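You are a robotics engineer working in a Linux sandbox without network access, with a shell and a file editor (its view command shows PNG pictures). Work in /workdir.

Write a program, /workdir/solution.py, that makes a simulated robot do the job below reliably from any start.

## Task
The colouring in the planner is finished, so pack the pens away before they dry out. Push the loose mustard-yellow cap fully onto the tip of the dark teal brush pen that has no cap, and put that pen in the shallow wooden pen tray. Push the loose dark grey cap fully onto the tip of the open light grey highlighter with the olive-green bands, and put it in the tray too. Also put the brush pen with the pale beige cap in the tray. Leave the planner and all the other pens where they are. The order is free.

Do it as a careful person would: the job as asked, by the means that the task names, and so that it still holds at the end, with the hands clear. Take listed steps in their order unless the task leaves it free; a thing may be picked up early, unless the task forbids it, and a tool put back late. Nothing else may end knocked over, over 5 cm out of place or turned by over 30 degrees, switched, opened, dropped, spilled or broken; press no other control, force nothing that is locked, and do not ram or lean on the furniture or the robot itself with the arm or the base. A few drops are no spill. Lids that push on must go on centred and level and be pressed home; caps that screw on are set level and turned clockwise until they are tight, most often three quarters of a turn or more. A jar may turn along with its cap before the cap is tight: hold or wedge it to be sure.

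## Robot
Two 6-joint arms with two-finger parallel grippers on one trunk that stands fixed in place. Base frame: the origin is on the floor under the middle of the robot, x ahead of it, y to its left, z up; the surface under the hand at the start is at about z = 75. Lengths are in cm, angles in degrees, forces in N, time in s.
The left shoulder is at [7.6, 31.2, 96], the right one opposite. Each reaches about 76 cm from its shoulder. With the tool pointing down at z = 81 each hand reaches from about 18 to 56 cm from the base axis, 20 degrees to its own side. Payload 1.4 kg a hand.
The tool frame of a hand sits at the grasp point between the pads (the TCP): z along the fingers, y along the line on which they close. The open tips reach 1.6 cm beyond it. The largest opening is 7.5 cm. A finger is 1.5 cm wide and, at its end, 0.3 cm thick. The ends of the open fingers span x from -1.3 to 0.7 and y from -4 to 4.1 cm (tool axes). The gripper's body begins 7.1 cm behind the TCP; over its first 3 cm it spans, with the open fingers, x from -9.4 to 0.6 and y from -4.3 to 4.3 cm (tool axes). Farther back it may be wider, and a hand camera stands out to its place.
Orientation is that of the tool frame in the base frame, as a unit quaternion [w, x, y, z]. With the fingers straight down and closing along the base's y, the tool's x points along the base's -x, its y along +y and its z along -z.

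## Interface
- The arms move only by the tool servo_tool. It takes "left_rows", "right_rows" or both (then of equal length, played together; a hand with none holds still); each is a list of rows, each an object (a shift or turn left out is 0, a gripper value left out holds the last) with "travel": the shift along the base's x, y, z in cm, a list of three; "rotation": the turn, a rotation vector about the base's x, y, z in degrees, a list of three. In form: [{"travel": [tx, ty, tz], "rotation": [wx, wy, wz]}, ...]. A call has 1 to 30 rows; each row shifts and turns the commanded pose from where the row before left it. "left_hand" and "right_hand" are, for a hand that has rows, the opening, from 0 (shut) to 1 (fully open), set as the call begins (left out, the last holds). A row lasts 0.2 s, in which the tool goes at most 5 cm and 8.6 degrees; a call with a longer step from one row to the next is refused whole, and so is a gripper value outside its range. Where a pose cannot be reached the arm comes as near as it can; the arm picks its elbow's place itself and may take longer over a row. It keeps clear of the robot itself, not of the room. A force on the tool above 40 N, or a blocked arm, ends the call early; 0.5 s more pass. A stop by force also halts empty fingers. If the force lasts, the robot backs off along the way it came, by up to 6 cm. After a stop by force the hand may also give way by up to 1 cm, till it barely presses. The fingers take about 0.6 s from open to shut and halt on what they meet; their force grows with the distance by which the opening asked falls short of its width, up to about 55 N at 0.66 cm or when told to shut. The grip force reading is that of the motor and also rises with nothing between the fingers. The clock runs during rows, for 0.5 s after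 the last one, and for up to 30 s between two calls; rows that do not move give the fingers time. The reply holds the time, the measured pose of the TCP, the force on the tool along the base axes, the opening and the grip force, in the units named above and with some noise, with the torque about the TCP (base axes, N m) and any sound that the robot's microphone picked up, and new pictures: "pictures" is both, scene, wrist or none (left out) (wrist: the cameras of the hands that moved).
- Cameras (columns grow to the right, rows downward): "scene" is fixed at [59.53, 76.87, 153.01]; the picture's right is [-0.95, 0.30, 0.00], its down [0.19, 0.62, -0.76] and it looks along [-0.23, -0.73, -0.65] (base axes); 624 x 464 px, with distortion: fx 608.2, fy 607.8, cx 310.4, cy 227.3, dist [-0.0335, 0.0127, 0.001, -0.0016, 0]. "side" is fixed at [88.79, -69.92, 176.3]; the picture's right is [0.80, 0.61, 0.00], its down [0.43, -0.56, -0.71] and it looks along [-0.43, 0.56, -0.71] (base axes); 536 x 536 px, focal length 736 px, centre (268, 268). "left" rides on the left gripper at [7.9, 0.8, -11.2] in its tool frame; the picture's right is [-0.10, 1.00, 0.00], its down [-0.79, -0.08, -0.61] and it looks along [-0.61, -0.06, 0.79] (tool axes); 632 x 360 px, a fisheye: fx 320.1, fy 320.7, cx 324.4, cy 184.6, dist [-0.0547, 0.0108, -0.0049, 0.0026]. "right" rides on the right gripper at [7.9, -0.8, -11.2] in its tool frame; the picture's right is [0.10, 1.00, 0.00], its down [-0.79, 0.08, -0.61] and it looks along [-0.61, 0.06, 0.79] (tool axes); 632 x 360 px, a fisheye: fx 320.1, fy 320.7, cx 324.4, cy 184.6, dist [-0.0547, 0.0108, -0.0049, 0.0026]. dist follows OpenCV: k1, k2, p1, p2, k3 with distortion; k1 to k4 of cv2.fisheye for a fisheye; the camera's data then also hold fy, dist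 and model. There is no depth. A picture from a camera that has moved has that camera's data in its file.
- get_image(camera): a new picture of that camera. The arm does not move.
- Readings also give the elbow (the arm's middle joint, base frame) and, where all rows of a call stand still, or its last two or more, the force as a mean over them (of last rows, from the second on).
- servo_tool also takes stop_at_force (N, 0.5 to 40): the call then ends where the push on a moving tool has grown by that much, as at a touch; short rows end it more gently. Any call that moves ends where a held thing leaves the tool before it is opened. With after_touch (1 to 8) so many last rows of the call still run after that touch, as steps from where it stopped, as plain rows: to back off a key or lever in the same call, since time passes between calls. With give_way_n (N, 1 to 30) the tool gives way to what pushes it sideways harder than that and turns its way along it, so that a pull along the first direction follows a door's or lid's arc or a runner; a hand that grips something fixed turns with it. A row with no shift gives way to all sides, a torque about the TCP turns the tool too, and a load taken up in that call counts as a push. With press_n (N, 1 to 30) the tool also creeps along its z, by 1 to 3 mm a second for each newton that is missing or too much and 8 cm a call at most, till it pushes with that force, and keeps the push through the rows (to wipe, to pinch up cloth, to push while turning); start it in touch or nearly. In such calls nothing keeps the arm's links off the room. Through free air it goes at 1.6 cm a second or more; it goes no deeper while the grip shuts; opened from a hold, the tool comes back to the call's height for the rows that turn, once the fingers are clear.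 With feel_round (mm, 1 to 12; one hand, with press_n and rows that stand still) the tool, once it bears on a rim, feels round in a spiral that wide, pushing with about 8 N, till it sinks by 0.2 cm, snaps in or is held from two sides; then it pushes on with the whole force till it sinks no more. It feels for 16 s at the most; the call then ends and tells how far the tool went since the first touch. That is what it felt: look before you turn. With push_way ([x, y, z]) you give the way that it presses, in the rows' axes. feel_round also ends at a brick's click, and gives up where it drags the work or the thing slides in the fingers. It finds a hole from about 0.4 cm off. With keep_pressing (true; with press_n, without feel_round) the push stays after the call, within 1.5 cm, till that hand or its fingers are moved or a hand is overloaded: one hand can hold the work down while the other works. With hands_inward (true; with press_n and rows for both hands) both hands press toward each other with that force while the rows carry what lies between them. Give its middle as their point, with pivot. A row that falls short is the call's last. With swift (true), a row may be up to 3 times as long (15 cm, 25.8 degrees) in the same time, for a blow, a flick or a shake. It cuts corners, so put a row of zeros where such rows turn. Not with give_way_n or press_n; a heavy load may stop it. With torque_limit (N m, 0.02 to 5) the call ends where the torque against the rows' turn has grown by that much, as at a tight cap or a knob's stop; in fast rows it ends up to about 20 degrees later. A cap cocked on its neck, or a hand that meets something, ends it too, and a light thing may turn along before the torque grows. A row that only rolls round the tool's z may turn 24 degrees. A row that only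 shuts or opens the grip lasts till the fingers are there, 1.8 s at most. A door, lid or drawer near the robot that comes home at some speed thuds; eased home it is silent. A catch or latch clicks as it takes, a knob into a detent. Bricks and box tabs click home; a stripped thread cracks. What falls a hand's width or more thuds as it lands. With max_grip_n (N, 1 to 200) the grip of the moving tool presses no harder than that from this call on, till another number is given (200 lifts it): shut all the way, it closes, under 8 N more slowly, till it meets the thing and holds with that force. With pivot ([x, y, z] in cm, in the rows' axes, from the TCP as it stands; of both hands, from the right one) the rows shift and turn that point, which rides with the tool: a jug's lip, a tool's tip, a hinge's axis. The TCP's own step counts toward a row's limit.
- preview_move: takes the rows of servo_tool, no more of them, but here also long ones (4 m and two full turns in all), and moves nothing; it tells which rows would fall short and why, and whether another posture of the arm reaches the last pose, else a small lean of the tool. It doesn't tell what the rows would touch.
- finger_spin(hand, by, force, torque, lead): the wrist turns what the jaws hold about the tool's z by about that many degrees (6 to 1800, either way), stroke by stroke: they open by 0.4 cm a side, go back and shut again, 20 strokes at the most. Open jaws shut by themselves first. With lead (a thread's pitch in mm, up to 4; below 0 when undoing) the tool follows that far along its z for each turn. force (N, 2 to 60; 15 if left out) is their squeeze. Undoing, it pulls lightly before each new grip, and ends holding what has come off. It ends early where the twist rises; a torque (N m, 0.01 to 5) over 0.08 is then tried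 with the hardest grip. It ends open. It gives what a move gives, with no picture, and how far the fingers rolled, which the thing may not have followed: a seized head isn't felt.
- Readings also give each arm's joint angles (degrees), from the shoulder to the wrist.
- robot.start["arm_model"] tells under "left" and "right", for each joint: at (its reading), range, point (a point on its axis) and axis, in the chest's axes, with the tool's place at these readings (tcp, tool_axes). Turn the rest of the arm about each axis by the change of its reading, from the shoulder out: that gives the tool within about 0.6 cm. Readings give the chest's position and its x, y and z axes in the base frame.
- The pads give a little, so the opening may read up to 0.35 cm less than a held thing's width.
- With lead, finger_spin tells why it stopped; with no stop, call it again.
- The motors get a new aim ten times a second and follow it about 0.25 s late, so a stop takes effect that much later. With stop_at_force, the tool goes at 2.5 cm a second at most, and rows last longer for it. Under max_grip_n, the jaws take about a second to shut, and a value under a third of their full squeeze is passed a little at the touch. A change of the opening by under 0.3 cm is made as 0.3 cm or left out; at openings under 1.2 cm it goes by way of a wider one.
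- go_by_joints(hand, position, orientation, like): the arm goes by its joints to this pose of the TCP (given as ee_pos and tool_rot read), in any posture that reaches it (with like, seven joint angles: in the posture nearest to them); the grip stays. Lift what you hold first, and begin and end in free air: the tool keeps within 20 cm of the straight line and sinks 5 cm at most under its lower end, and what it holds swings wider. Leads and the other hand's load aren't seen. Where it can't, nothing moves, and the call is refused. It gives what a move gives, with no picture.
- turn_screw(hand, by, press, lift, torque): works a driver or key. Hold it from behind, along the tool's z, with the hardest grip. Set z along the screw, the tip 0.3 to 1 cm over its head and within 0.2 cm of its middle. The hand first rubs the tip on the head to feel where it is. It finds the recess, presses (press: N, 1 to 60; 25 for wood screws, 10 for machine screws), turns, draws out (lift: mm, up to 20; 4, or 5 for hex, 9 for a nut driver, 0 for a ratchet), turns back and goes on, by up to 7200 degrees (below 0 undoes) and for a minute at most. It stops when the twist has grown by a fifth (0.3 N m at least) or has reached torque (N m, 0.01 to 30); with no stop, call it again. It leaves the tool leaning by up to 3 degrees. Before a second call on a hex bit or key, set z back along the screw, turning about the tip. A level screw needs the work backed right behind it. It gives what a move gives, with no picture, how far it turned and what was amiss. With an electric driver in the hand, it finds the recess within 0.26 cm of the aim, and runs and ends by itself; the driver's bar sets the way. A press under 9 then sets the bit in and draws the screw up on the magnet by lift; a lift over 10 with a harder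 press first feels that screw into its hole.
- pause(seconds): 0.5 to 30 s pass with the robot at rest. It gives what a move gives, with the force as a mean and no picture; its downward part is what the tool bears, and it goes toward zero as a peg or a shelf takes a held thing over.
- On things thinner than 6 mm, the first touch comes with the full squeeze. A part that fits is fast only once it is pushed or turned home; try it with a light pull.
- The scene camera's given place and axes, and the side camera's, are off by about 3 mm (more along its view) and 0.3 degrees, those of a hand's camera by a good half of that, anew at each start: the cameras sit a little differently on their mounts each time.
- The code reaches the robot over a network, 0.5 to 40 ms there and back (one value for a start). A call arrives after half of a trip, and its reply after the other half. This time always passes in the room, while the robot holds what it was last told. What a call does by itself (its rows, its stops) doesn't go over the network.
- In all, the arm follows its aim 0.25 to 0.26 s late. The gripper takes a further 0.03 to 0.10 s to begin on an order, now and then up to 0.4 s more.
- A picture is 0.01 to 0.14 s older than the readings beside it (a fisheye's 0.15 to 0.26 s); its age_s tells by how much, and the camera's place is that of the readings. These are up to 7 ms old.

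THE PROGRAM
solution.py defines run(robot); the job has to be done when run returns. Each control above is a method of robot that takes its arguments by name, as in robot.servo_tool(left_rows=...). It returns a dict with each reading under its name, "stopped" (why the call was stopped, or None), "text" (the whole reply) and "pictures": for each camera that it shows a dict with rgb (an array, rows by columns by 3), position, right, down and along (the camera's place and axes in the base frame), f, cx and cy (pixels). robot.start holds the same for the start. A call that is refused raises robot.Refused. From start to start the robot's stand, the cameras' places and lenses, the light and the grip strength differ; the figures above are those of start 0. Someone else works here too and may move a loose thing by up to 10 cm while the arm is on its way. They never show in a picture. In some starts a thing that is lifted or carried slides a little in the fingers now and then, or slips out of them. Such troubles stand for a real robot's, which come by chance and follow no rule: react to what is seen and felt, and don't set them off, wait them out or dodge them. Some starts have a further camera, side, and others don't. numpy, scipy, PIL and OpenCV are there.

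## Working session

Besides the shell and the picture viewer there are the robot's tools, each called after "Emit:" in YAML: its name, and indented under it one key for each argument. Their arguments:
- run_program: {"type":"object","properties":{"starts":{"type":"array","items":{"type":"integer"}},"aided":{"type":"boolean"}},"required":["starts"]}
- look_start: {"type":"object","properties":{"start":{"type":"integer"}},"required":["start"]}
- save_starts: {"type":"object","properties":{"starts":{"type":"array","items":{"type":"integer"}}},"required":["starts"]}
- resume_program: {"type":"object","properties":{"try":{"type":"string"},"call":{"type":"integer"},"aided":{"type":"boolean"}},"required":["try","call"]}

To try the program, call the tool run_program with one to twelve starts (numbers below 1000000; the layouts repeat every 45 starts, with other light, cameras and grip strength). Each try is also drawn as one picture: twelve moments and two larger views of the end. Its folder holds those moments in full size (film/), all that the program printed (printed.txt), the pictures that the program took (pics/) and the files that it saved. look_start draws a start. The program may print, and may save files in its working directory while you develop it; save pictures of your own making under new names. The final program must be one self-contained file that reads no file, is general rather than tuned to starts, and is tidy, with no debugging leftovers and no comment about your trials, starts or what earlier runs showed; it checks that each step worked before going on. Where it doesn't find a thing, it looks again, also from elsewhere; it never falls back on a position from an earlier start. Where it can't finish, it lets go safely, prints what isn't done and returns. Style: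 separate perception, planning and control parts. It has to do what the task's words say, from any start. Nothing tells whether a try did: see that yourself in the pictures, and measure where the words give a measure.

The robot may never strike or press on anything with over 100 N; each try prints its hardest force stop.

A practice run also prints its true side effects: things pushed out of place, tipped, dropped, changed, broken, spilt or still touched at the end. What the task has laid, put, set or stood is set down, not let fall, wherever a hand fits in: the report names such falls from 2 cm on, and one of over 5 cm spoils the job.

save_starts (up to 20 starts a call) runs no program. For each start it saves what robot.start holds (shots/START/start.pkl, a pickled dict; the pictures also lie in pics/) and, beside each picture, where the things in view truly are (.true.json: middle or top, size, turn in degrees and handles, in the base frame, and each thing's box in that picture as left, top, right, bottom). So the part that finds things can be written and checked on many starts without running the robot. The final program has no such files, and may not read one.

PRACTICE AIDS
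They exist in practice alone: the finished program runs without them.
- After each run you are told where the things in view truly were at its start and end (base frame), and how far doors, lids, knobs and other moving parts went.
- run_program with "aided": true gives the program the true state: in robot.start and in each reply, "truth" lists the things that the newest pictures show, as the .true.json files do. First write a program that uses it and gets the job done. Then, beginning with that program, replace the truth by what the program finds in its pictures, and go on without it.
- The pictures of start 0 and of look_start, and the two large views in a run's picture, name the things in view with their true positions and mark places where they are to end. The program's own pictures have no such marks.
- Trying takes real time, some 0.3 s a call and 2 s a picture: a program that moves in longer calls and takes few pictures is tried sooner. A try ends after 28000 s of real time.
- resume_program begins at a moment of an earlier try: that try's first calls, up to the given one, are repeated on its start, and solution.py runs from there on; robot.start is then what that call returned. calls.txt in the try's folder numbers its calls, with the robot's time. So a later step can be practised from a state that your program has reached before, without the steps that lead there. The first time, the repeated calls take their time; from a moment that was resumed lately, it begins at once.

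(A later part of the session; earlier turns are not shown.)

```bash
cd /workdir; cat src/b_camera.py
```

```text
# ======================================================================
# Perception: pictures and calibration
# ======================================================================

FINGER_HULLS = (
    np.array([[0.75, 0, 1.6], [-0.7, 0, 1.6], [0.75, 0.25, 1.5], [0.8, 0.65, -1.4], [-2.8, 0, -1.4], [0.8, 0, -1.4]]),
    np.array([[0.8, 0, -1.4], [0.8, 0.65, -1.4], [-2.8, 0, -1.4], [1.0, 2.3, -5.4], [0.9, 2.4, -7.1], [-5.5, 0, -7.1],
              [0.9, 0, -7.1]]),
)
PALM_HULL = np.array([[x, y, z] for x, z in ((0.8, -6.3), (0.8, -10.0)) for y in np.linspace(-4.6, 4.6, 7)])


class View:
    """A hand camera's picture, placed by the calibrated arm.  `tints` holds each pixel's blueness, greenness
    and lightness as logarithms relative to the table's wood; `clear` marks the pixels that show no robot."""

    def __init__(self, picture, kin, q, opening):
        self.rgb, self.kin, self.q, self.opening = picture["rgb"], kin, q, opening
        self.lens = np.array([[picture["f"], 0, picture["cx"]], [0, picture.get("fy", picture["f"]), picture["cy"]],
                              [0, 0, 1.0]])
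        self.dist = np.array(picture["dist"], float)
        tcp, tool, _, _ = kin.chain(q)
        axes = Rotation.from_matrix(np.array([picture["right"], picture["down"], picture["along"]]).T).as_matrix()
        self.mount = tool.T @ (np.array(picture["position"]) - tcp), tool.T @ axes
        self.place()
        rows, columns = np.indices(self.rgb.shape[:2])
        self.clear = (np.hypot(columns - picture["cx"], rows - picture["cy"]) < 0.97 * picture["f"]).astype(np.uint8)
        self.hide_fingers(self.tcp, self.tool, opening)
        self.hide(self.tcp + PALM_HULL @ self.tool.T, 8)

        level = np.log(cv2.GaussianBlur(self.rgb.astype(np.float32), (0, 0), 0.7) + 12)
        tints = np.dstack([level[..., 2] - level[..., 0], level[..., 1] - level[..., 0], level[..., 1]])
        shown = tints[self.clear > 0]
        self.tints = tints - np.median(shown[shown[:, 0] < np.percentile(shown[:, 0], 15) + 0.2], 0)

    def pose_with(self, error):
        tcp, tool = self.kin.pose(self.q, error)
        return tcp + tool @ (self.mount[0] + error[11:]), tool @ self.mount[1]

    def place(self):
        self.tcp, self.tool = self.kin.pose(self.q)
        self.eye, self.axes = self.pose_with(self.kin.error)

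    def hide(self, points, margin=6):
        """Mark the outline of these points as showing nothing of the table."""
        hull = cv2.convexHull(np.round(self.project(points)).astype(np.int32))
        cv2.fillConvexPoly(self.clear, hull, 0)
        cv2.polylines(self.clear, [hull], True, 0, 2 * margin)

    def hide_fingers(self, tcp, tool, opening):
        for sign in (-1, 1):
            for hull in FINGER_HULLS:
                self.hide(tcp + ((hull + [0, opening / 2, 0]) * [1, sign, 1]) @ tool.T)

    def hide_balls(self, centres, radii):
        ring = direction(np.arange(0, 360, 30))
        for centre, radius in zip(centres, radii):
            if angle_between(centre - self.eye, self.axes[:, 2]) < 75:
                self.hide(centre + radius * ring @ hand_axes(centre - self.eye)[:, [1, 2, 0]].T, 1)

    def project(self, points):
        local = (points - self.eye) @ self.axes
        radius = np.hypot(local[..., 0], local[..., 1]) + 1e-9
        angle = np.minimum(np.arctan2(radius, local[..., 2]), 1.5)
        scale = angle * np.polyval(np.r_[self.dist[::-1], 1], angle * angle) / radius
        return local[..., :2] * scale[..., None] * np.diag(self.lens)[:2] + self.lens[:2, 2]

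    def sample(self, image, pixels):
        """Values of a picture-sized array at any array of pixel places."""
        count = pixels.size // 2
        places = np.resize(pixels.astype(np.float32), (count // 1024 + 1, 1024, 2))
        values = cv2.remap(image, places, None, cv2.INTER_LINEAR)
        return values.reshape((-1,) + image.shape[2:])[:count].reshape(pixels.shape[:-1] + image.shape[2:])

    def sees(self, pixels):
        return self.sample(self.clear * np.uint8(255), pixels) == 255

    def coarseness(self, points):
        """Roughly the cm that a pixel spans on a level surface at these points."""
        ray = points - self.eye
        return norm(ray) / self.lens[0, 0] * np.sqrt(norm(ray) / np.abs(ray[..., 2]))


class Plan:
    """A raster over the table: rows run along x, columns along y."""

    def __init__(self, step, low=(12.0, -52.0), high=(80.0, 52.0)):
        self.step, self.low = step, np.array(low)
        self.xy = np.stack(np.meshgrid(*[np.arange(a, b, step) for a, b in zip(low, high)], indexing="ij"), -1)
        self.shape = self.xy.shape[:2]

    def points(self, z):
        return np.dstack([self.xy, np.full(self.shape, z)])

    def lookup(self, raster, points):
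        cell = np.clip(np.round((points[..., :2] - self.low) / self.step).astype(int), 0, np.array(self.shape) - 1)
        return raster[cell[..., 0], cell[..., 1]]


PATCH = 14


def grain(view, plan):
    """The view laid onto the table with only its fine texture left, and how coarse it is at each whole patch."""
    points = plan.points(TABLE_Z)
    pixels = view.project(points)
    grey = view.sample(cv2.GaussianBlur(np.log(view.rgb.mean(2, dtype=np.float32) + 10), (0, 0), 0.7), pixels)
    texture = cv2.GaussianBlur(grey, (0, 0), 0.9) - cv2.GaussianBlur(grey, (0, 0), 5)
    whole = cv2.erode(view.sees(pixels).astype(np.uint8), np.ones((2 * PATCH + 5,) * 2)) > 0
    return texture, np.where(whole, view.coarseness(points), np.inf)


def match_patch(patch, texture, cell, reach):
    """Shift in cells at which the patch recurs near `cell`, and how sharply, or None."""
    span = PATCH + reach
    score = cv2.matchTemplate(texture[cell[0] - span:cell[0] + span + 1, cell[1] - span:cell[1] + span + 1], patch,
                              cv2.TM_CCOEFF_NORMED)
    i, j = np.unravel_index(score.argmax(), score.shape)
    if score[i, j] < 0.55 or min(i, j) == 0 or max(i, j) == 2 * reach:
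        return None
    s = score[i - 1:i + 2, j - 1:j + 2].astype(float)
    mixed = (s[2, 0] + s[0, 2] - s[2, 2] - s[0, 0]) / 4
    bend = np.array([[2 * s[1, 1] - s[0, 1] - s[2, 1], mixed], [mixed, 2 * s[1, 1] - s[1, 0] - s[1, 2]]])
    if np.linalg.eigvalsh(bend)[0] < 1e-3:
        return None
    fine = np.linalg.solve(bend, [(s[2, 1] - s[0, 1]) / 2, (s[1, 2] - s[1, 0]) / 2])
    return np.array([i, j]) - reach + np.clip(fine, -1, 1), bend


def match_views(views, step, reach):
    """Places on the table that two views share: both views' numbers and rays, and a weight for their gap."""
    plan = Plan(step)
    textures, coarse = zip(*[grain(view, plan) for view in views])
    coarse, span, matches = np.array(coarse), PATCH + reach, []
    for cell in np.transpose(grid(*[np.arange(span, n - span, 2.1 / step) for n in plan.shape])).astype(int):
        here = coarse[:, cell[0], cell[1]]
        first, *others = np.argsort(here)[:6]
        patch = textures[first][cell[0] - PATCH:cell[0] + PATCH + 1, cell[1] - PATCH:cell[1] + PATCH + 1]
        point = np.r_[plan.xy[cell[0], cell[1]], TABLE_Z]
        for other in others:
            found = match_patch(patch, textures[other], cell, reach) if here[other] < 0.22 else None
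            if found is None:
                continue
            pair = (views[first], point), (views[other], point + np.r_[found[0] * step, 0])
            rays = [unit(at - view.eye) for view, at in pair]
            parallax = (rays[0] / rays[0][2] - rays[1] / rays[1][2])[:2]
            height = 0.03 if patch.std() < 0.035 else 1.0
            spread = (step / 3) ** 2 * (0.04 * np.linalg.inv(found[1]) + np.eye(2))
            weight = np.linalg.cholesky(np.linalg.inv(spread + height**2 * np.outer(parallax, parallax))).T
            matches.append(([first, other], [ray @ view.axes for ray, (view, _) in zip(rays, pair)], weight))
    return [np.array(column) for column in zip(*matches)]


ERROR_SPREAD = np.array([1.5, 1.5, 1.5, 3, 3, 3.5, 2, 2, 1.5, 0.4, 0.8, 0.15, 0.1, 0.15])
PLAY_SPREAD = np.array([0.12, 0.12, 0.15, 0.07, 0.1, 0.06])


def adjust(views, step, reach, tolerance):
    """Refit the arms' errors, and a little play for each view, so that the views agree about the table.
    Gives the number of places on which they do."""
    matches = match_views(views, step, reach)
    if not matches:
        return 0
    numbers, rays, weights = matches
    kins = list(dict.fromkeys(view.kin for view in views))
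    spread = np.r_[np.tile(ERROR_SPREAD, len(kins)), np.tile(PLAY_SPREAD, len(views))]
    state = np.r_[np.concatenate([kin.error for kin in kins]), np.zeros(6 * len(views))]
    size = len(ERROR_SPREAD)
    for _ in range(8):
        change = np.zeros((len(views), 6, len(state)))
        for n, view in enumerate(views):
            own, play = kins.index(view.kin) * size, len(kins) * size + 6 * n
            view.kin.error = state[own:own + size].copy()
            view.place()
            for k, nudge in enumerate(0.01 * np.eye(size)):
                eye, axes = view.pose_with(view.kin.error + nudge)
                change[n, :, own + k] = np.r_[turn_vector(axes @ view.axes.T), eye - view.eye] / 0.01
            change[n, :, play:play + 6] = np.eye(6)
            view.axes, view.eye = turn(state[play:play + 3]) @ view.axes, view.eye + state[play + 3:play + 6]
        eyes = np.array([view.eye for view in views])[numbers]
        ways = apply(np.array([view.axes for view in views])[numbers], rays)
        ways *= ((TABLE_Z - eyes[..., 2]) / ways[..., 2])[..., None]
        gaps = apply(weights, ((eyes + ways)[:, 0] - (eyes + ways)[:, 1])[:, :2])
        flatten = (np.eye(3) - (ways / ways[..., 2:])[..., None] * UP)[..., :2, :]
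        swing = np.radians(np.cross(ways[..., None, :], np.eye(3)))
        slopes = weights[:, None] @ np.concatenate([flatten @ swing, flatten], -1)
        trust = 0.5 / np.hypot(1, norm(gaps) / tolerance)
        slope = (slopes[:, 0] @ change[numbers[:, 0]] - slopes[:, 1] @ change[numbers[:, 1]]) * trust[:, None, None]
        slope = slope.reshape(-1, len(state))
        state -= np.linalg.solve(slope.T @ slope + np.diag(spread**-2),
                                 slope.T @ (gaps * trust[:, None]).ravel() + state / spread**2)
    return int((norm(gaps) < 1.5).sum())


def calibrate(views):
    """Find both arms' errors from views of the table; each arm's first three must be alike in attitude."""
    kins = list(dict.fromkeys(view.kin for view in views))
    for kin in kins:
        adjust([view for view in views if view.kin is kin][:3], 0.25, 10, 4)
    for view in views:
        view.place()
    adjust(views, 0.25, 14, 3)
    adjust(views, 0.15, 6, 1.5)
    agreed = adjust(views, 0.15, 3, 1)
    drift = np.mean([view.tcp - view.kin.chain(view.q)[0] for view in views], 0) * [1, 1, 0]
    for kin in kins:
        kin.error[6:9] -= drift
    for view in views:
        view.tcp, view.eye = view.tcp - drift, view.eye - drift
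    return agreed
```

```bash
cd /workdir; cat src/c_things.py
```

```text
# ======================================================================
# Perception: pens, caps and the tray
# ======================================================================


def ramp(value, off, on):
    return np.clip((value - off) / (on - off), 0, 1)


def shade(tints, colour):
    """How well tints fit a named colour, from 0 to 1."""
    blue, green, light = np.moveaxis(tints, -1, 0)
    if colour == "warm":
        return ramp(blue, 0.6, 0.38)
    if colour == "wood":
        return ramp(blue, 0.27, 0.19) * ramp(blue, -0.42, -0.28) * ramp(green - 0.25 * blue, -0.14, -0.07) * ramp(light, -1, -0.8)
    if colour == "teal":
        return ramp(blue, 0.4, 0.65) * ramp(green, 0.22, 0.34) * ramp(light, 0.05, -0.12)
    if colour == "light":
        return ramp(blue, 0.4, 0.6) * ramp(green, 0.42, 0.34) * ramp(light, -0.6, -0.35) * ramp(light, 0.42, 0.3)
    if colour == "banded":
        return ramp(blue, 0.7, 0.45) * ramp(green, 0.08, 0.14) * ramp(light, -0.6, -0.35)
    if colour == "dark":
        return ramp(blue - 0.45 * light, 0.4, 0.6) * ramp(green - 0.35 * blue, 0.13, 0.07) * ramp(light, 0.0, -0.2)
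    if colour == "mustard":
        return ramp(blue, -0.1, -0.3)
    return ramp(blue, 0.16, 0.28) * ramp(blue, 0.62, 0.5) * ramp(green, -0.05, 0.02) * ramp(light, -0.35, -0.1)


def blend(views, points):
    """The views' tints at these points, the sharpest views counting most, and whether any view shows them."""
    total, weights = np.zeros(points.shape), np.full(points.shape[:-1], 1e-9)
    for view in views:
        pixels, coarse = view.project(points), view.coarseness(points)
        weight = view.sees(pixels) * (coarse < 0.35) / (coarse + 0.05) ** 4
        total += view.sample(view.tints, pixels) * weight[..., None]
        weights += weight
    return total / weights[..., None], weights > 1e-6


def likeness(rod, tints_at, least=0.0, unseen=0.0):
    """How well each of an array of places shows the rod's colours, with bare flanks.
    `tints_at` gives tints and visibility at points; a hidden part of the rod counts as `unseen`."""
    kind, score = rod.kind, np.ones(len(rod.front))
    flanks = [(0.2 * kind.length, 0.9 * kind.length, "warm", side * (kind.radius + 0.6)) for side in (-1, 1)]
    for first, last, colour, offset in [part + (0.0,) for part in kind.colours] + flanks:
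        alive = np.flatnonzero(score > least)
        if not len(alive):
            break
        points = Rod(kind, rod.front[alive], rod.way[alive]).along(np.linspace(first, last, 7))
        across = unit(np.cross(rod.way[alive], UP))[:, None]
        fits = []
        for shift in (-0.42, 0.0, 0.42) if colour == "mustard" else (offset,):
            tints, seen = tints_at(points + shift * across)
            fits.append(np.where(seen, shade(tints, colour), max(unseen, 0.7 * (colour in ("warm", "wood")))))
        score[alive] *= np.minimum(np.max(fits, 0).mean(1) / (0.4 if colour == "banded" else 0.85), 1)
    return score


def best_apart(rods, scores, least, count=6):
    """The best few of an array of places, no two of them alike."""
    chosen, scores = [], scores.copy()
    while len(chosen) < count and len(scores) and scores.max() > least:
        near = (norm(rods.front - rods.front[scores.argmax()]) < 2.5) & (rods.way @ rods.way[scores.argmax()] > 0.8)
        top = near & (scores > 0.9 * scores.max())
        chosen.append(Rod(rods.kind, rods.front[top].mean(0), unit(rods.way[top].mean(0))))
        scores[near] = 0
    return chosen


def upright_likeness(rod, views):
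    """How well each of an array of places shows a standing cap, with bare table on both its sides."""
    total, weights = np.zeros(len(rod.front)), np.full(len(rod.front), 1e-9)
    points = rod.along(np.linspace(0.5, rod.kind.length - 0.1, 5))
    for view in views if len(points) else ():
        across = unit(np.cross(points - view.eye, UP)) * (rod.kind.radius + 0.75)
        pixels = view.project(np.stack([points, points + across, points - across]))
        tints = view.sample(view.tints, pixels)
        weight = view.sees(pixels).all((0, 2)) / (view.coarseness(rod.front) + 0.05) ** 2
        total += weight * shade(tints[0], rod.kind.colours[0][2]).mean(1) * shade(tints[1:], "wood").mean(2).prod(0)
        weights += weight
    return total / weights


SCAN_STEP = 0.025


def scan(view, kind, centres, ways, reach):
    """The steps from wood toward the kind's colour along lines through the centres; NaN where the view shows none."""
    offsets = np.arange(-reach - 0.4, reach + 0.41, SCAN_STEP)
    pixels = view.project(centres[:, None] + offsets[:, None] * ways[:, None])
    blur = np.clip(0.6 / np.median(norm(np.diff(pixels, axis=1))), 2.0, 5.0)
    blue = view.sample(view.tints, pixels) @ [1.0, 0.0, -kind.darkness]
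    steps = 3.5 * blur * ndimage.gaussian_filter1d(blue, blur, axis=1, order=1)
    return offsets, np.where(ndimage.minimum_filter1d(view.sees(pixels), 9, axis=1), steps, np.nan)


def centre_of_step(offsets, steps, near):
    weights = np.maximum(np.nan_to_num(steps), 0) ** 2 * (np.abs(offsets - near[:, None]) < 0.17) + 1e-12
    return (weights * offsets).sum(1) / weights.sum(1)


def outline_cues(rod, view, reach, start):
    """Where the view shows the rod's middle line: (place on the rod, normal, offset along it) for each
    station at which both edges show, and the number of stations in view."""
    stations = np.array([(s, np.interp(s, (a, b), (ra, rb)), sign) for a, b, ra, rb, sign in rod.kind.outline
                         for s in np.arange(a, b + 0.01, 0.2) if s >= start])
    back, radius, sign = stations.T
    centres = rod.at(back)
    normals = unit(np.cross(centres - view.eye, rod.way))
    offsets, lead = scan(view, rod.kind, centres - radius[:, None] * normals, normals, reach)
    _, trail = scan(view, rod.kind, centres + radius[:, None] * normals, normals, reach)
    lead, trail = lead * sign[:, None], -trail * sign[:, None]
    shown = ~np.isnan(lead + trail)[:, len(offsets) // 2] & (angle_between(centres - view.eye, rod.way) % 168 > 12)
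    both = np.nan_to_num(np.minimum(ndimage.maximum_filter1d(np.nan_to_num(lead), 5, axis=1),
                                    ndimage.maximum_filter1d(np.nan_to_num(trail), 5, axis=1)))
    both *= np.abs(offsets) <= reach
    near = offsets[both.argmax(1)]
    found = (centre_of_step(offsets, lead, near) + centre_of_step(offsets, trail, near)) / 2
    good = shown & (both.max(1) > 0.16)
    return back[good], normals[good], found[good], shown.sum()


def step_cues(rod, view, reach, start):
    """Where the view shows the rod's ends and colour borders, in the form that outline_cues gives."""
    back, radius, sign, end = np.array([step for step in rod.kind.steps if step[0] >= start], float).T
    sight = unit(rod.at(back) - view.eye)
    sideways = unit(np.cross(sight, rod.way))
    facing = unit(np.cross(sideways, rod.way))
    facing *= -np.sign(dot(facing, sight))[:, None]
    face_shows = (end > 0) & ((sight @ rod.way < 0) == (back < 1))
    points = rod.at(back) + facing * np.where(face_shows, -radius, radius)[:, None]
    normals = unit(rod.way - sight * (sight @ rod.way)[:, None])
    slant = normals @ rod.way
    steps = 0
    for share in (-0.35, 0.0, 0.35):
        offsets, line = scan(view, rod.kind, points + share * radius[:, None] * sideways, normals, reach)
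        steps = steps - line * sign[:, None] / 3
    shifts = offsets[np.abs(offsets) <= reach]
    together = sum(np.interp(shifts * k, offsets, np.clip(np.nan_to_num(line), -0.3, 0.8)) for k, line in zip(slant, steps))
    near = shifts[np.argmax(together - 0.1 * (shifts / reach) ** 2)] * slant
    found = centre_of_step(offsets, steps, near)
    strength = np.array([np.interp(at, offsets, line) for at, line in zip(found, steps)])
    good = np.nan_to_num(strength) > 0.2
    return back[good], normals[good], found[good]


@dataclass
class Fit:
    """A rod as the views show it: the share of its visible outline that was found, that outline's length
    in each view, and the number of ends and borders that fix it lengthwise."""

    rod: Rod
    support: float
    lengths: np.ndarray
    anchors: int

    @property
    def good(self):
        return self.support > 0.5 and self.lengths.max() > 0.7 and self.anchors > 0


def fit_rod(rod, views, pivot, across, spread, reach=0.8, start=0.0):
    """Refine a rod's place.  `spread` is the doubt about the given one at `pivot` (back from the front):
    lengthwise, along `across` and square to both in cm, then of its direction those two ways in degrees."""
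    across = unit(across - rod.way * (across @ rod.way))
    frame = np.array([rod.way, across, np.cross(rod.way, across)])
    spread = np.r_[spread[:3], np.radians(spread[3:])]
    origin, state = rod.at(pivot), np.zeros(5)
    for sideways, lengthwise in ((reach, 1.6 * reach), (0.6 * reach, 1.6 * reach), (0.25, 0.4), (0.2, 0.25)):
        cues, shown = [], 0
        for number, view in enumerate(views):
            *line, count = outline_cues(rod, view, sideways, start)
            shown += count
            for found, mark, error in ((line, number, 2.0), (step_cues(rod, view, lengthwise, start), -1, 1.0)):
                error *= 0.012 + 0.2 * norm(origin - view.eye) / view.lens[0, 0]
                cues += [(back, *normal, offset, error, mark) for back, normal, offset in zip(*found)]
        if not cues:
            return Fit(rod, 0.0, np.zeros(len(views)), 0)
        cues = np.array(cues)
        normals, (offsets, errors, marks) = cues[:, 1:4] @ frame.T, cues[:, 4:].T
        slope = np.c_[normals, normals[:, 1:] * (pivot - cues[:, :1])]
        wanted = offsets + slope @ state
        for tolerance in sideways * np.array([2, 1, 0.5, 0.25, 0.2]):
            trust = 1 / errors**2 / (1 + ((wanted - slope @ state) / max(tolerance, 0.07)) ** 2) ** 2
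            state = np.linalg.solve((slope.T * trust) @ slope + np.diag(spread**-2), (slope.T * trust) @ wanted)
        way = unit(np.r_[1, state[3:]] @ frame)
        rod = Rod(rod.kind, origin + state[:3] @ frame + pivot * way, way)
    agree = np.abs(wanted - slope @ state) < np.where(marks < 0, 0.25, 0.08 + errors)
    lengths = 0.2 * np.array([(agree & (marks == number)).sum() for number in range(len(views))])
    return Fit(rod, min((agree & (marks >= 0)).sum() / max(shown, 1), 1.0), lengths, int((agree & (marks < 0)).sum()))


def fit_resting(rod, views, level=True, reach=0.8):
    """Refine a rod at rest.  Unless it is known to be `level`, its height and slope are found too."""
    if rod.standing:
        return fit_rod(rod, views, 0.0, direction(0), (0.05, 1, 1, 0.3, 0.3), reach)
    height, slope = (0.03, 0.1) if level else (0.7, 4)
    return fit_rod(rod, views, rod.kind.length / 2, np.cross(rod.way, UP), (1.5, 1, height, 8, slope), reach)


def fit_held(held, tcp, tool, views, reach=1.0):
    """Refine a rod that the pads hold; it may have slid along itself or swung between them."""
    doubt = (1.0, 0.06, 0.2, 0.7, 3.0) if len(views) == 1 else (1.0, 0.2, 0.4, 1.5, 4.0)
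    return fit_rod(held.carried(tcp, tool), views, held.pad_place, tool[:, 1], doubt, reach)


def is_bare(view, place):
    """Whether the view shows nothing but wood where a rod is to lie."""
    points = place.spine(15)[:, None] + np.array([-0.5, 0.0, 0.5])[:, None] * unit(np.cross(place.way, UP))
    tints, seen = blend([view], points)
    return ((shade(tints, "warm") < 0.5) & seen).sum() < 4


def find_rim(views, guess, reach, swing):
    """The tray near a guess, by the light stripe of its rim, and how plainly its second faintest side shows."""
    step, best = 0.1, (-np.inf, guess, 0.0)
    half = np.round((Tray.INNER + Tray.WALL / 2) / step).astype(int)
    span = int(reach / step)
    along, across = np.meshgrid(*[np.arange(-n - span - 8, n + span + 9) * step for n in half], indexing="ij")
    for heading in guess.heading + swing:
        frame = Tray(guess.middle, heading)
        points = frame.point(along, across, Tray.RIM_Z)
        ridges, weights = np.zeros((2,) + along.shape), np.zeros(along.shape)
        for view in views:
            pixels = view.project(points)
            tints = view.sample(view.tints, pixels)
            light = tints[..., 2]
            weight = ndimage.minimum_filter(view.sees(pixels), 11) / (view.coarseness(points) + 0.1) ** 2
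            for axis in (0, 1):
                top, side = ndimage.uniform_filter1d(light, 4, axis, origin=0), ndimage.uniform_filter1d(light, 3, axis)
                top = (top + np.roll(top, -1, axis)) / 2
                rises = np.clip([top - np.roll(side, shift, axis) for shift in (-4, 4)], -0.2, 0.35)
                ridges[axis] += weight * rises.mean(0) * shade(tints, "warm")
            weights += weight
        sums, counts = [], []
        for axis in (0, 1):
            for store, raster in ((sums, ridges[axis] / (weights + 1e-9)), (counts, (weights > 0) * 1.0)):
                line = ndimage.uniform_filter1d(raster, 2 * half[1 - axis] - 9, 1 - axis)
                for sign in (-1, 1):
                    i, j = half + 8 + sign * half * np.eye(2, dtype=int)[axis]
                    store.append(line[i:i + 2 * span + 1, j:j + 2 * span + 1])
        score = np.sum(sums, 0)
        cell = np.unravel_index(score.argmax(), score.shape)
        if score[cell] > best[0]:
            plain = np.sort([s[cell] / max(c[cell], 0.15) for s, c in zip(sums, counts)])[1]
            best = score[cell], Tray(frame.point(*((np.array(cell) - span) * step), 0)[:2], heading), plain
    return best[1:]


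def points_forward(rod, views):
    """Whether an open pen shows slimmer at its supposed tip than at its other end."""
    first, last, slim, full, _ = rod.kind.outline[0]
    if full - slim < 0.1:
        return True
    back = np.r_[np.linspace(first, last, 5), rod.kind.length - 0.3 - np.linspace(0, 1, 5)]
    tints, seen = blend(views, rod.at(back)[:, None] + np.linspace(-0.7, 0.7, 15)[:, None] * np.cross(rod.way, UP))
    bulk = np.clip(tints[..., 0], 0, 1).sum(1)
    return not seen.all() or bulk[:5].mean() < bulk[5:].mean()


SURE = 0.25


def recognise(rod, views):
    """A resting rod refined by the views, and how surely they show it there, from 0 to 1.
    One view is taken for a close look at a known thing: it need not show all of it, and tells nothing of its height."""
    close = len(views) == 1
    fit = fit_resting(rod, views, close)
    if not fit.good or not points_forward(fit.rod, views):
        return fit.rod, 0.0
    if rod.standing:
        return fit.rod, fit.support * upright_likeness(fit.rod.as_array, views)[0]
    return fit.rod, fit.support * likeness(fit.rod.as_array, lambda points: blend(views, points), unseen=0.85 * close)[0]


class TableMap:
    """What a set of views shows at the height of a lying pen."""

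    HEIGHT = TABLE_Z + 0.6

    def __init__(self, views):
        self.views, self.plan = views, Plan(0.2)
        self.tints, self.seen = blend(views, self.plan.points(self.HEIGHT))
        wood = ndimage.binary_opening((shade(self.tints, "wood") > 0.5) & self.seen, np.ones((5, 5)))
        patches, _ = ndimage.label(wood)
        self.bare = wood & (np.bincount(patches.ravel())[patches] * self.plan.step**2 > 40)
        self.on_table = ndimage.distance_transform_edt(~self.bare) * self.plan.step < 1.6

    def tints_at(self, points):
        return self.plan.lookup(self.tints, points), self.plan.lookup(self.seen, points)

    def lying(self, kind, allowed):
        """Rough places at which a thing of this kind may lie."""
        first, last, colour = kind.colours[0]
        seeds = self.plan.points(self.HEIGHT)[(shade(self.tints, colour) > 0.6) & self.seen & allowed]
        seeds = seeds[::len(seeds) // 6000 + 1]
        ways = direction(np.arange(0, 360, 2 if kind.length > 10 else 6))
        fronts = seeds[:, None] + ways * (first + last) / 2
        rods = Rod(kind, fronts.reshape(-1, 3), np.tile(ways, (len(seeds), 1)))
        likely = shade(self.tints_at(rods.at(first))[0], colour) * shade(self.tints_at(rods.at(last))[0], colour) > 0.1
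        rods = Rod(kind, rods.front[likely], rods.way[likely])
        return best_apart(rods, likeness(rods, self.tints_at, 0.2), 0.2)

    def standing(self, kind, allowed):
        """Rough places at which a cap of this kind may stand on its mouth."""
        tops = self.plan.points(TABLE_Z + kind.length - 0.2)
        tints, seen = blend(self.views, tops)
        fronts = tops[(shade(tints, kind.colours[0][2]) > 0.4) & seen & allowed] - (kind.length - 0.2) * UP
        rods = Rod(kind, fronts, np.tile(DOWN, (len(fronts), 1)))
        return best_apart(rods, upright_likeness(rods, self.views), 0.2)

    def find(self, kind, tray):
        """The likeliest thing of this kind outside the tray's own row of pens, and how surely it is one."""
        allowed = self.on_table & ~tray.taken(self.plan.xy)
        guesses = self.lying(kind, allowed) + (self.standing(kind, allowed) if kind is GREY_CAP else [])
        found = [recognise(guess, self.views) for guess in guesses]
        return max(found, key=lambda entry: entry[1], default=(None, 0.0))

    def find_tray(self):
        """The tray, found from the row of teal pens in it, or None."""
        teal = shade(self.tints, "teal") * self.seen
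        cell = np.unravel_index(ndimage.gaussian_filter(teal, 4 / self.plan.step).argmax(), teal.shape)
        row = np.r_[self.plan.xy[cell], Tray.RIM_Z]
        gx, gy = np.gradient(ndimage.gaussian_filter(teal, 1)) * (norm(self.plan.xy - row[:2]) < 6)
        heading = np.degrees(np.arctan2(-2 * (gx * gy).sum(), (gy**2 - gx**2).sum())) / 2
        views = sorted(self.views, key=lambda view: view.coarseness(row) + 1 - view.sees(view.project(row)))[:4]
        tray, _ = find_rim(views, Tray(row[:2], heading), 8.0, np.arange(-3, 3.1, 1.5))
        tray, plain = find_rim(views, tray, 0.6, np.arange(-1.5, 1.6, 0.5))
        if plain < 0.06:
            return None
        if tray.local(row)[1] < 0:
            tray.heading += 180
        across = np.arange(-Tray.INNER[1], Tray.INNER[1], 0.1)
        points = tray.point(np.linspace(-6, 2, 17)[:, None], across, Tray.FLOOR_Z + 0.5)
        pens = shade(blend(views, points)[0], "teal").mean(0) > 0.5
        tray.edge = across[pens.argmax()] - 0.1
        return tray


class Scene:
    """What is known of the table: the tray, the job's things that are at rest, and the room among the others."""

    def __init__(self):
        self.tray, self.rods, self.plan = None, {}, Plan(0.2)
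        self.bare = np.zeros(self.plan.shape, bool)
        self.spacing = np.zeros(self.plan.shape)

    def update(self, table, kinds):
        """Take in a new map, and seek the things of these kinds in it."""
        tray = table.find_tray()
        if tray is not None:
            self.move_tray(tray)
        if self.tray is None:
            return
        found, sure = [], []
        for kind in kinds:
            again = recognise(self.rods[kind], table.views) if kind in self.rods else (None, 0.0)
            found.append(again if again[1] > SURE else table.find(kind, self.tray))
        for rod, sureness in sorted(found, key=lambda entry: -entry[1]):
            if sureness > SURE and all(other.distance(rod.middle) > 0 for other in sure):
                self.rods[rod.kind] = self.settled(rod, table.views)
                sure.append(rod)
        points = self.plan.points(TABLE_Z)
        self.bare = np.where(table.seen, table.bare, self.bare) | (self.tray.inside(points) > -1.2)
        for rod in self.rods.values():
            self.bare |= rod.distance(points) < (3.0 if rod.standing else 0.85)
        self.spacing = ndimage.distance_transform_edt(self.bare) * self.plan.step

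    def settled(self, rod, views):
        """The rod refitted as lying level, unless something props it up."""
        inside, height = self.tray.inside(rod.spine()), self.floor(rod.middle) + rod.kind.radius
        if rod.standing or rod.middle[2] > height + 0.75 or (inside.min() < -0.2 and inside.max() > -Tray.WALL):
            return rod
        return fit_resting(Rod(rod.kind, np.r_[rod.front[:2], height], unit(rod.way * [1, 1, 0])), views).rod

    def move_tray(self, tray):
        """Note where the tray now is; what lay in it has gone along."""
        if self.tray is not None:
            tray.edge = self.tray.edge
            for kind, rod in self.rods.items():
                if self.tray.inside(rod.middle) > 0:
                    self.rods[kind] = rod.in_hand(*self.tray.frame).carried(*tray.frame)
        self.tray = tray

    def floor(self, points):
        return np.where(self.tray.inside(points) > 0, Tray.FLOOR_Z, TABLE_Z)

    def room(self, points, ignoring=None):
        """The level distance from each point to the nearest thing, wall or edge."""
        inside = self.tray.inside(points)
        within = np.minimum(inside, self.tray.edge - self.tray.local(points)[..., 1])
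        room = np.where(inside > 0, within, np.minimum(self.plan.lookup(self.spacing, points), -inside - Tray.WALL))
        for kind, rod in self.rods.items():
            if kind is not ignoring:
                room = np.minimum(room, rod.distance(points))
        return room

    def packed(self, kind):
        rod = self.rods.get(kind)
        return rod is not None and self.tray.inside(rod.spine()).min() > -0.15 and rod.spine()[:, 2].max() < Tray.RIM_Z
```

```bash
cd /workdir; cat src/d_planning.py
```

```text
# ======================================================================
# Planning
# ======================================================================

HOVER = 4.3
CLEAR_Z = TABLE_Z + 4.4
TIP_X, TIP_Z = 0.72, 1.57
PICK_ROLLS = np.array([-10.0, 0.0, 10.0])
PUT_ROLLS = np.array([-15.0, -8.0, 0.0, 8.0, 15.0])
REGRIP_COST = 4.0


def holding_pose(held, rod, roll):
    """The TCP and tool axes that bring a rod in the hand to this place, with the hand rolled about it."""
    fingers = unit(UP - held.way * held.way[2])
    tool = hand_axes(rod.way, roll) @ np.array([held.way, np.cross(fingers, held.way), fingers])
    return rod.front - tool @ held.front, tool


def to_base(tcp, tool, points):
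    return tcp[..., None, :] + points @ np.swapaxes(tool, -1, -2)


def fingertips(tcp, tool, opening):
    return to_base(tcp, tool, np.transpose(grid([-TIP_X, TIP_X], np.array([-1, 1]) * (opening / 2 + 0.15), [TIP_Z])))


def lowest(tcp, tool, held, opening):
    """The height of the lowest point of a hand and its load."""
    low = (to_base(tcp, tool, HAND_BALLS[:, :3])[..., 2] - HAND_BALLS[:, 3]).min(-1)
    low = np.minimum(low, fingertips(tcp, tool, opening)[..., 2].min(-1))
    return low if held is None else np.minimum(low, held.carried(tcp, tool).spine(2)[..., 2].min(-1) - held.kind.radius)


def figure(kin, q, held):
    """Centres and radii of balls round an arm and its load."""
    if held is None:
        return kin.body(q), BODY_RADII
    return np.concatenate([kin.body(q), held.carried(*kin.pose(q)).spine(9)], -2), np.r_[BODY_RADII, np.full(9, 0.8)]


def gap_between(centres, radii, others, other_radii):
    gaps = norm(centres[..., :, None, :] - others[..., None, :, :]) - radii[:, None] - other_radii
    return gaps.min((-1, -2))


def gap_to_room(scene, centres, radii, ignoring=None):
    """How far balls stay from the robot's platform and from caps that stand upright."""
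    gaps = norm(np.maximum(np.maximum(PLATFORM[0] - centres, centres - PLATFORM[1]), 0))
    for rod in scene.rods.values():
        if rod.standing and rod.kind is not ignoring:
            gaps = np.minimum(gaps, norm(centres - rod.at(rod.kind.length - 0.5)) - 1.2)
    return (gaps - radii).min(-1)


def penalty(value, least, weight):
    """A cost that rises as a margin shrinks, and is endless below the least one allowed."""
    return np.where(value > least, weight / np.maximum(value, least), np.inf)


def posture_cost(scene, kin, tcp, tool, ignoring):
    """How near each pose comes to the arm's limits and to the room; endless if it cannot be taken."""
    margin = np.minimum(kin.margin(kin.joints(tcp, tool)), kin.margin(kin.joints(tcp + HOVER * UP, tool)))
    cost, fine = np.full(margin.shape, np.inf), margin > 3
    balls = HAND_BALLS[FINGER_BALLS:]
    centres = to_base(tcp[fine], tool[fine], balls[:, :3])
    above = (centres[..., 2] - balls[:, 3]).min(-1) - Tray.RIM_Z
    beside = np.minimum(*[gap_to_room(scene, centres + lift * UP, balls[:, 3], ignoring) for lift in (0, HOVER)])
    cost[fine] = penalty(margin[fine], 3, 8) + penalty(np.minimum(above, beside), 0.6, 1)
    return cost


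def reach(scene, kin, held, places, rolls):
    """For a rod in the hand and each of an array of resting places: the cost, the TCP and the tool axes."""
    if places.standing:
        rolls = np.arange(-180.0, 180, 10)
    tcp, tool = holding_pose(held, Rod(held.kind, places.front[:, None], places.way[:, None]), rolls)
    cost = posture_cost(scene, kin, tcp, tool, held.kind) + (0 if places.standing else (rolls / 15) ** 2)
    best = np.arange(len(cost)), cost.argmin(1)
    room = np.maximum(scene.room(places.at(held.pad_place), held.kind), 0.2)
    return cost[best] + 1 / room + 10 * np.maximum(1.3 - room, 0), tcp[best], tool[best]


def resting_places(scene, kind, middles, ways):
    """Places for a lying rod, and the least room along each."""
    middles = middles * [1, 1, 0] + (scene.floor(middles) + kind.radius)[:, None] * UP
    places = Rod(kind, middles + ways * kind.length / 2, ways)
    return places, scene.room(places.spine(int(kind.length) + 1), kind).min(1)


def staging_places(scene, rod, upright):
    """Free places at which to put a thing down for another grip, and a cost for each."""
    kind = rod.kind
    x, y, heading = grid(np.arange(20, 52, 2), np.arange(-38, 39, 2), [0] if upright else np.arange(0, 360, 20))
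    if upright:
        places = Rod(kind, np.c_[x, y, np.full(len(x), TABLE_Z)], np.tile(DOWN, (len(x), 1)))
        room = np.where(scene.tray.inside(places.front) < 0, scene.room(places.front, kind) - 1.5, 0)
    else:
        places, room = resting_places(scene, kind, np.c_[x, y, 0 * x], direction(heading))
    cost = penalty(np.minimum(room, 4), 1.7, 4) + 0.02 * norm(places.middle - rod.middle) + 3 * upright
    free = np.isfinite(cost)
    return places.pick(free), cost[free]


def tray_places(scene, kind):
    """Free places for a pen in the tray, and a cost for each that spreads three pens evenly."""
    tray, wall = scene.tray, -Tray.INNER[1]
    slots = wall + (tray.edge - wall) * np.array([0.22, 0.5, 0.78])
    slack = np.clip(Tray.INNER[0] - kind.length / 2 - 1.5, 0, 2)
    along, across, sense = grid(np.unique([-slack, 0, slack]), np.linspace(slots[0] - 0.7, slots[2] + 0.7, 21), [-1, 1])
    places, _ = resting_places(scene, kind, tray.point(along, across, 0), sense[:, None] * tray.axes[0])
    room = scene.room(places.along(np.linspace(2.5, kind.length - 2.5, 7)), kind).min(1)
    return places, penalty(room, 0.9, 1) + 3 * np.abs(across[:, None] - slots).min(1) + 0.1 * np.abs(along)


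@dataclass
class Hold:
    """A way to take a thing: the arm, the thing's place in the hand, and a cost for the hand's lean."""

    arm: object
    held: Rod
    cost: float


def holds_for(arms, kind, upright):
    """The holds worth trying."""
    for arm in arms:
        if upright:
            for lean in (50, 60):
                way = direction(0, lean)
                yield Hold(arm, Rod(kind, 0.8 * UP + kind.grip * way, way), (lean - 50) / 20)
            continue
        backs = {kind.grip, kind.length / 2} | ({0.7 * kind.length} if kind.length > 10 else set())
        for back, sense, lean in zip(*grid(sorted(backs), [1, -1], [-33, -24, -12, 0, 12])):
            way = direction(0, lean)
            depth = TIP_Z + (TIP_X * abs(way[2]) - kind.radius) / way[0]
            yield Hold(arm, Rod(kind, depth * UP + back * sense * way, sense * way), (lean / 30) ** 2)


def capping_cost(held, pair):
    """How well a hold suits pushing the cap on: the front must be free, and on the camera's side of the hand."""
    back = held.pad_place
    least, most = (pair.depth + 0.95, held.kind.grip + 2.5) if held.kind is pair.pen else (1.9, held.kind.length)
    fits = held.kind in (pair.pen, pair.cap) and held.way[0] > 0 and least < back < most
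    return 2 * abs(back - held.kind.grip) if fits else np.inf


@dataclass
class Step:
    """The next hold for a thing.  With `places` it is to be put down again; `onward` is the cost from each."""

    cost: float
    hold: Hold
    places: Rod = None
    onward: np.ndarray = None


class Routes:
    """What it costs to take a resting thing with each hold, where it is and at each place where it could be put."""

    def __init__(self, scene, arms, rod):
        self.scene, self.holds = scene, list(holds_for(arms, rod.kind, rod.standing))
        self.places, self.place_cost = staging_places(scene, rod, rod.standing)
        self.now = self.costs(rod.as_array)[:, 0] + [hold.cost for hold in self.holds]
        self.staged = None

    def costs(self, places):
        return np.array([reach(self.scene, hold.arm.kin, hold.held, places, PICK_ROLLS)[0] for hold in self.holds])

    def best(self, wish):
        """The first step of the cheapest route to a hold, each of which `wish` gives a cost."""
        goal = value = np.array([wish(hold) for hold in self.holds])
        onward = None
        if (self.now + goal).min() > REGRIP_COST + 2 and len(self.place_cost):
            if self.staged is None:
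                self.staged = self.costs(self.places)
            leaning = np.array([hold.cost for hold in self.holds])
            for _ in range(2):
                onward = (self.staged + (value + leaning)[:, None]).min(0) + self.place_cost + REGRIP_COST
                value = np.minimum(goal, (self.staged + onward).min(1))
        best = (self.now + value).argmin()
        staging = (self.places, onward) if value[best] < goal[best] else ()
        return Step(self.now[best] + value[best], self.holds[best], *staging)


MEETING_ROLLS = np.arange(-70.0, 71, 10)
PUSH = 15.0
STAND_OFF = 2.5


@dataclass
class Meeting:
    """Where pen and cap are brought together: the pen's tip, its direction, and the rolls of both hands.
    The pen's hand has role 0, the cap's has role 1."""

    tip: np.ndarray
    way: np.ndarray
    rolls: tuple

    def push(self, role):
        return self.way * (1 - 2 * role)

    def pose(self, held, role, gap=0.0):
        """A hand's pose with its load's front this far short of the meeting point."""
        return holding_pose(held, Rod(held.kind, self.tip - gap * self.push(role), self.push(role)), self.rolls[role])


def pushing_cost(scene, arm, meeting, role, gap):
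    """The cost of each of an array of meetings for one arm: its limits, the strain of the push,
    the height, and whether its camera sees the meeting against bare wood."""
    kin, (tcp, tool) = arm.kin, meeting.pose(arm.held, role, gap)
    q = kin.joints(tcp, tool)
    cost = np.full(q.shape[:-1], np.inf)
    fine = (kin.margin(q) > 5) & (kin.margin(kin.joints(*meeting.pose(arm.held, role, STAND_OFF * role))) > 4)
    tcp, tool, q = tcp[fine], tool[fine], q[fine]
    way, tip = (np.broadcast_to(v, fine.shape + (3,))[fine] for v in (meeting.push(role), meeting.tip))
    strain = kin.strain(q, PUSH * way, tip)
    eye = to_base(tcp + gap * way, tool, np.array([[7.9, 0, -11.2]]))
    rays = tip[:, None] + np.array([-4.0, -2, 0, 2, 4])[:, None] * way[:, None] - eye
    behind = eye + rays * (TABLE_Z - eye[..., 2:]) / np.minimum(rays[..., 2:], -1e-3)
    cost[fine] = (posture_cost(scene, kin, tcp, tool, None) + penalty(kin.margin(q + 1.3 * strain), 1, 4)
                  + penalty(lowest(tcp, tool, arm.held, 3.0) - Tray.RIM_Z, 1.0, 1)
                  + (np.abs(strain).max(-1) / 13) ** 4 + np.clip(1.5 - scene.room(behind), 0, 1.5).sum(-1))
    return cost


def plan_meetings(scene, arms, pair):
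    """Meetings for the pen's arm and the cap's arm, the best first."""
    x, y, z, heading, rise = grid(np.arange(22, 47, 3), np.arange(-30, 31, 3), TABLE_Z + np.array([4.6, 7]),
                                  np.arange(0, 360, 15), [-15, 0, 15])
    free = scene.room(np.c_[x, y, z]) > 2.5
    tips, ways, gaps = np.c_[x, y, z][free], direction(heading, rise)[free], (0.0, -pair.depth)
    everywhere = Meeting(tips[:, None], ways[:, None], (MEETING_ROLLS,) * 2)
    costs = [pushing_cost(scene, arm, everywhere, role, gaps[role]) for role, arm in enumerate(arms)]

    sample = Meeting(np.zeros(3), direction(0), (MEETING_ROLLS[:, None], MEETING_ROLLS[None]))
    hands = [to_base(*sample.pose(arm.held, role, gaps[role]), HAND_BALLS[:, :3]) for role, arm in enumerate(arms)]
    apart = np.abs(MEETING_ROLLS[:, None] + MEETING_ROLLS)
    together = penalty(gap_between(hands[0], HAND_BALLS[:, 3], hands[1], HAND_BALLS[:, 3]), 0.3, 1)
    together += np.where(apart >= 50, ((apart - 90) / 25) ** 2, np.inf)

    usable = np.flatnonzero(np.isfinite(costs[0].min(1) + costs[1].min(1)))
    total = (costs[0] + 0.3 * (tips[:, 2:] - TABLE_Z))[usable, :, None] + costs[1][usable, None] + together
    for index in np.argsort(total, axis=None)[:3000]:
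        place, first, second = np.unravel_index(index, total.shape)
        meeting = Meeting(tips[usable[place]], ways[usable[place]], (MEETING_ROLLS[first], MEETING_ROLLS[second]))
        if np.isfinite(total.flat[index]) and arms_stay_apart(arms, meeting, gaps):
            yield meeting


def arms_stay_apart(arms, meeting, gaps):
    """Whether the arms keep clear of each other at a meeting, and so do the poses that they aim for in the push."""
    bodies = []
    for role, arm in enumerate(arms):
        q = arm.kin.joints(*meeting.pose(arm.held, role, gaps[role]))
        strain = arm.kin.strain(q, PUSH * meeting.push(role), meeting.tip)
        bodies.append(arm.kin.body(q + np.array([0, 0.6, 1.2])[:, None] * strain)[:, FINGER_BALLS:])
    radii = BODY_RADII[FINGER_BALLS:]
    return (gap_between(bodies[0], radii, bodies[1], radii) > [1.0, 0.0, -0.5]).all()


DETOURS = sorted(np.transpose(grid([0, 3, 6, 10, -4], [0, 2.5, 6, 11], [0, 6, 12])), key=lambda d: np.abs(d) @ [1, 2, 1])


def plan_path(scene, arm, other, goal):
    """Joint angles that lead an arm to `goal` above the things on the table, or None.  The joints turn evenly,
    on a detour outward, upward or to the arm's own side where something is in the way."""
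    kin = arm.kin
    length = max(np.abs(goal - arm.q).max() / 6, norm(kin.pose(goal)[0] - arm.pose[0]) / 2.5)
    share = np.linspace(0, 1, int(length) + 3)[:, None]
    plain, tool = kin.pose(arm.q + share * (goal - arm.q))
    ways = np.stack(np.broadcast_arrays(unit((plain - kin.foot) * [1, 1, 0]), UP, [0, arm.sign, 0]), -1)
    obstacle = figure(other.kin, other.q, other.held)
    for detour in DETOURS:
        tcp = plain + np.sin(np.pi * share) * (ways @ detour)
        tcp[:, 2] += np.maximum(CLEAR_Z - lowest(tcp, tool, arm.held, arm.opening), 0)
        path = kin.joints(tcp, tool)
        balls = figure(kin, path, arm.held)
        slack = np.array([gap_to_room(scene, *balls) - 1.2, gap_between(*balls, *obstacle) - 2.5, kin.margin(path) / 3 - 1])
        if (slack.min(1) >= np.minimum(slack[:, [0, -1]].min(1) - 0.1, 0)).all():
            return np.vstack([path, goal])
    return None
```

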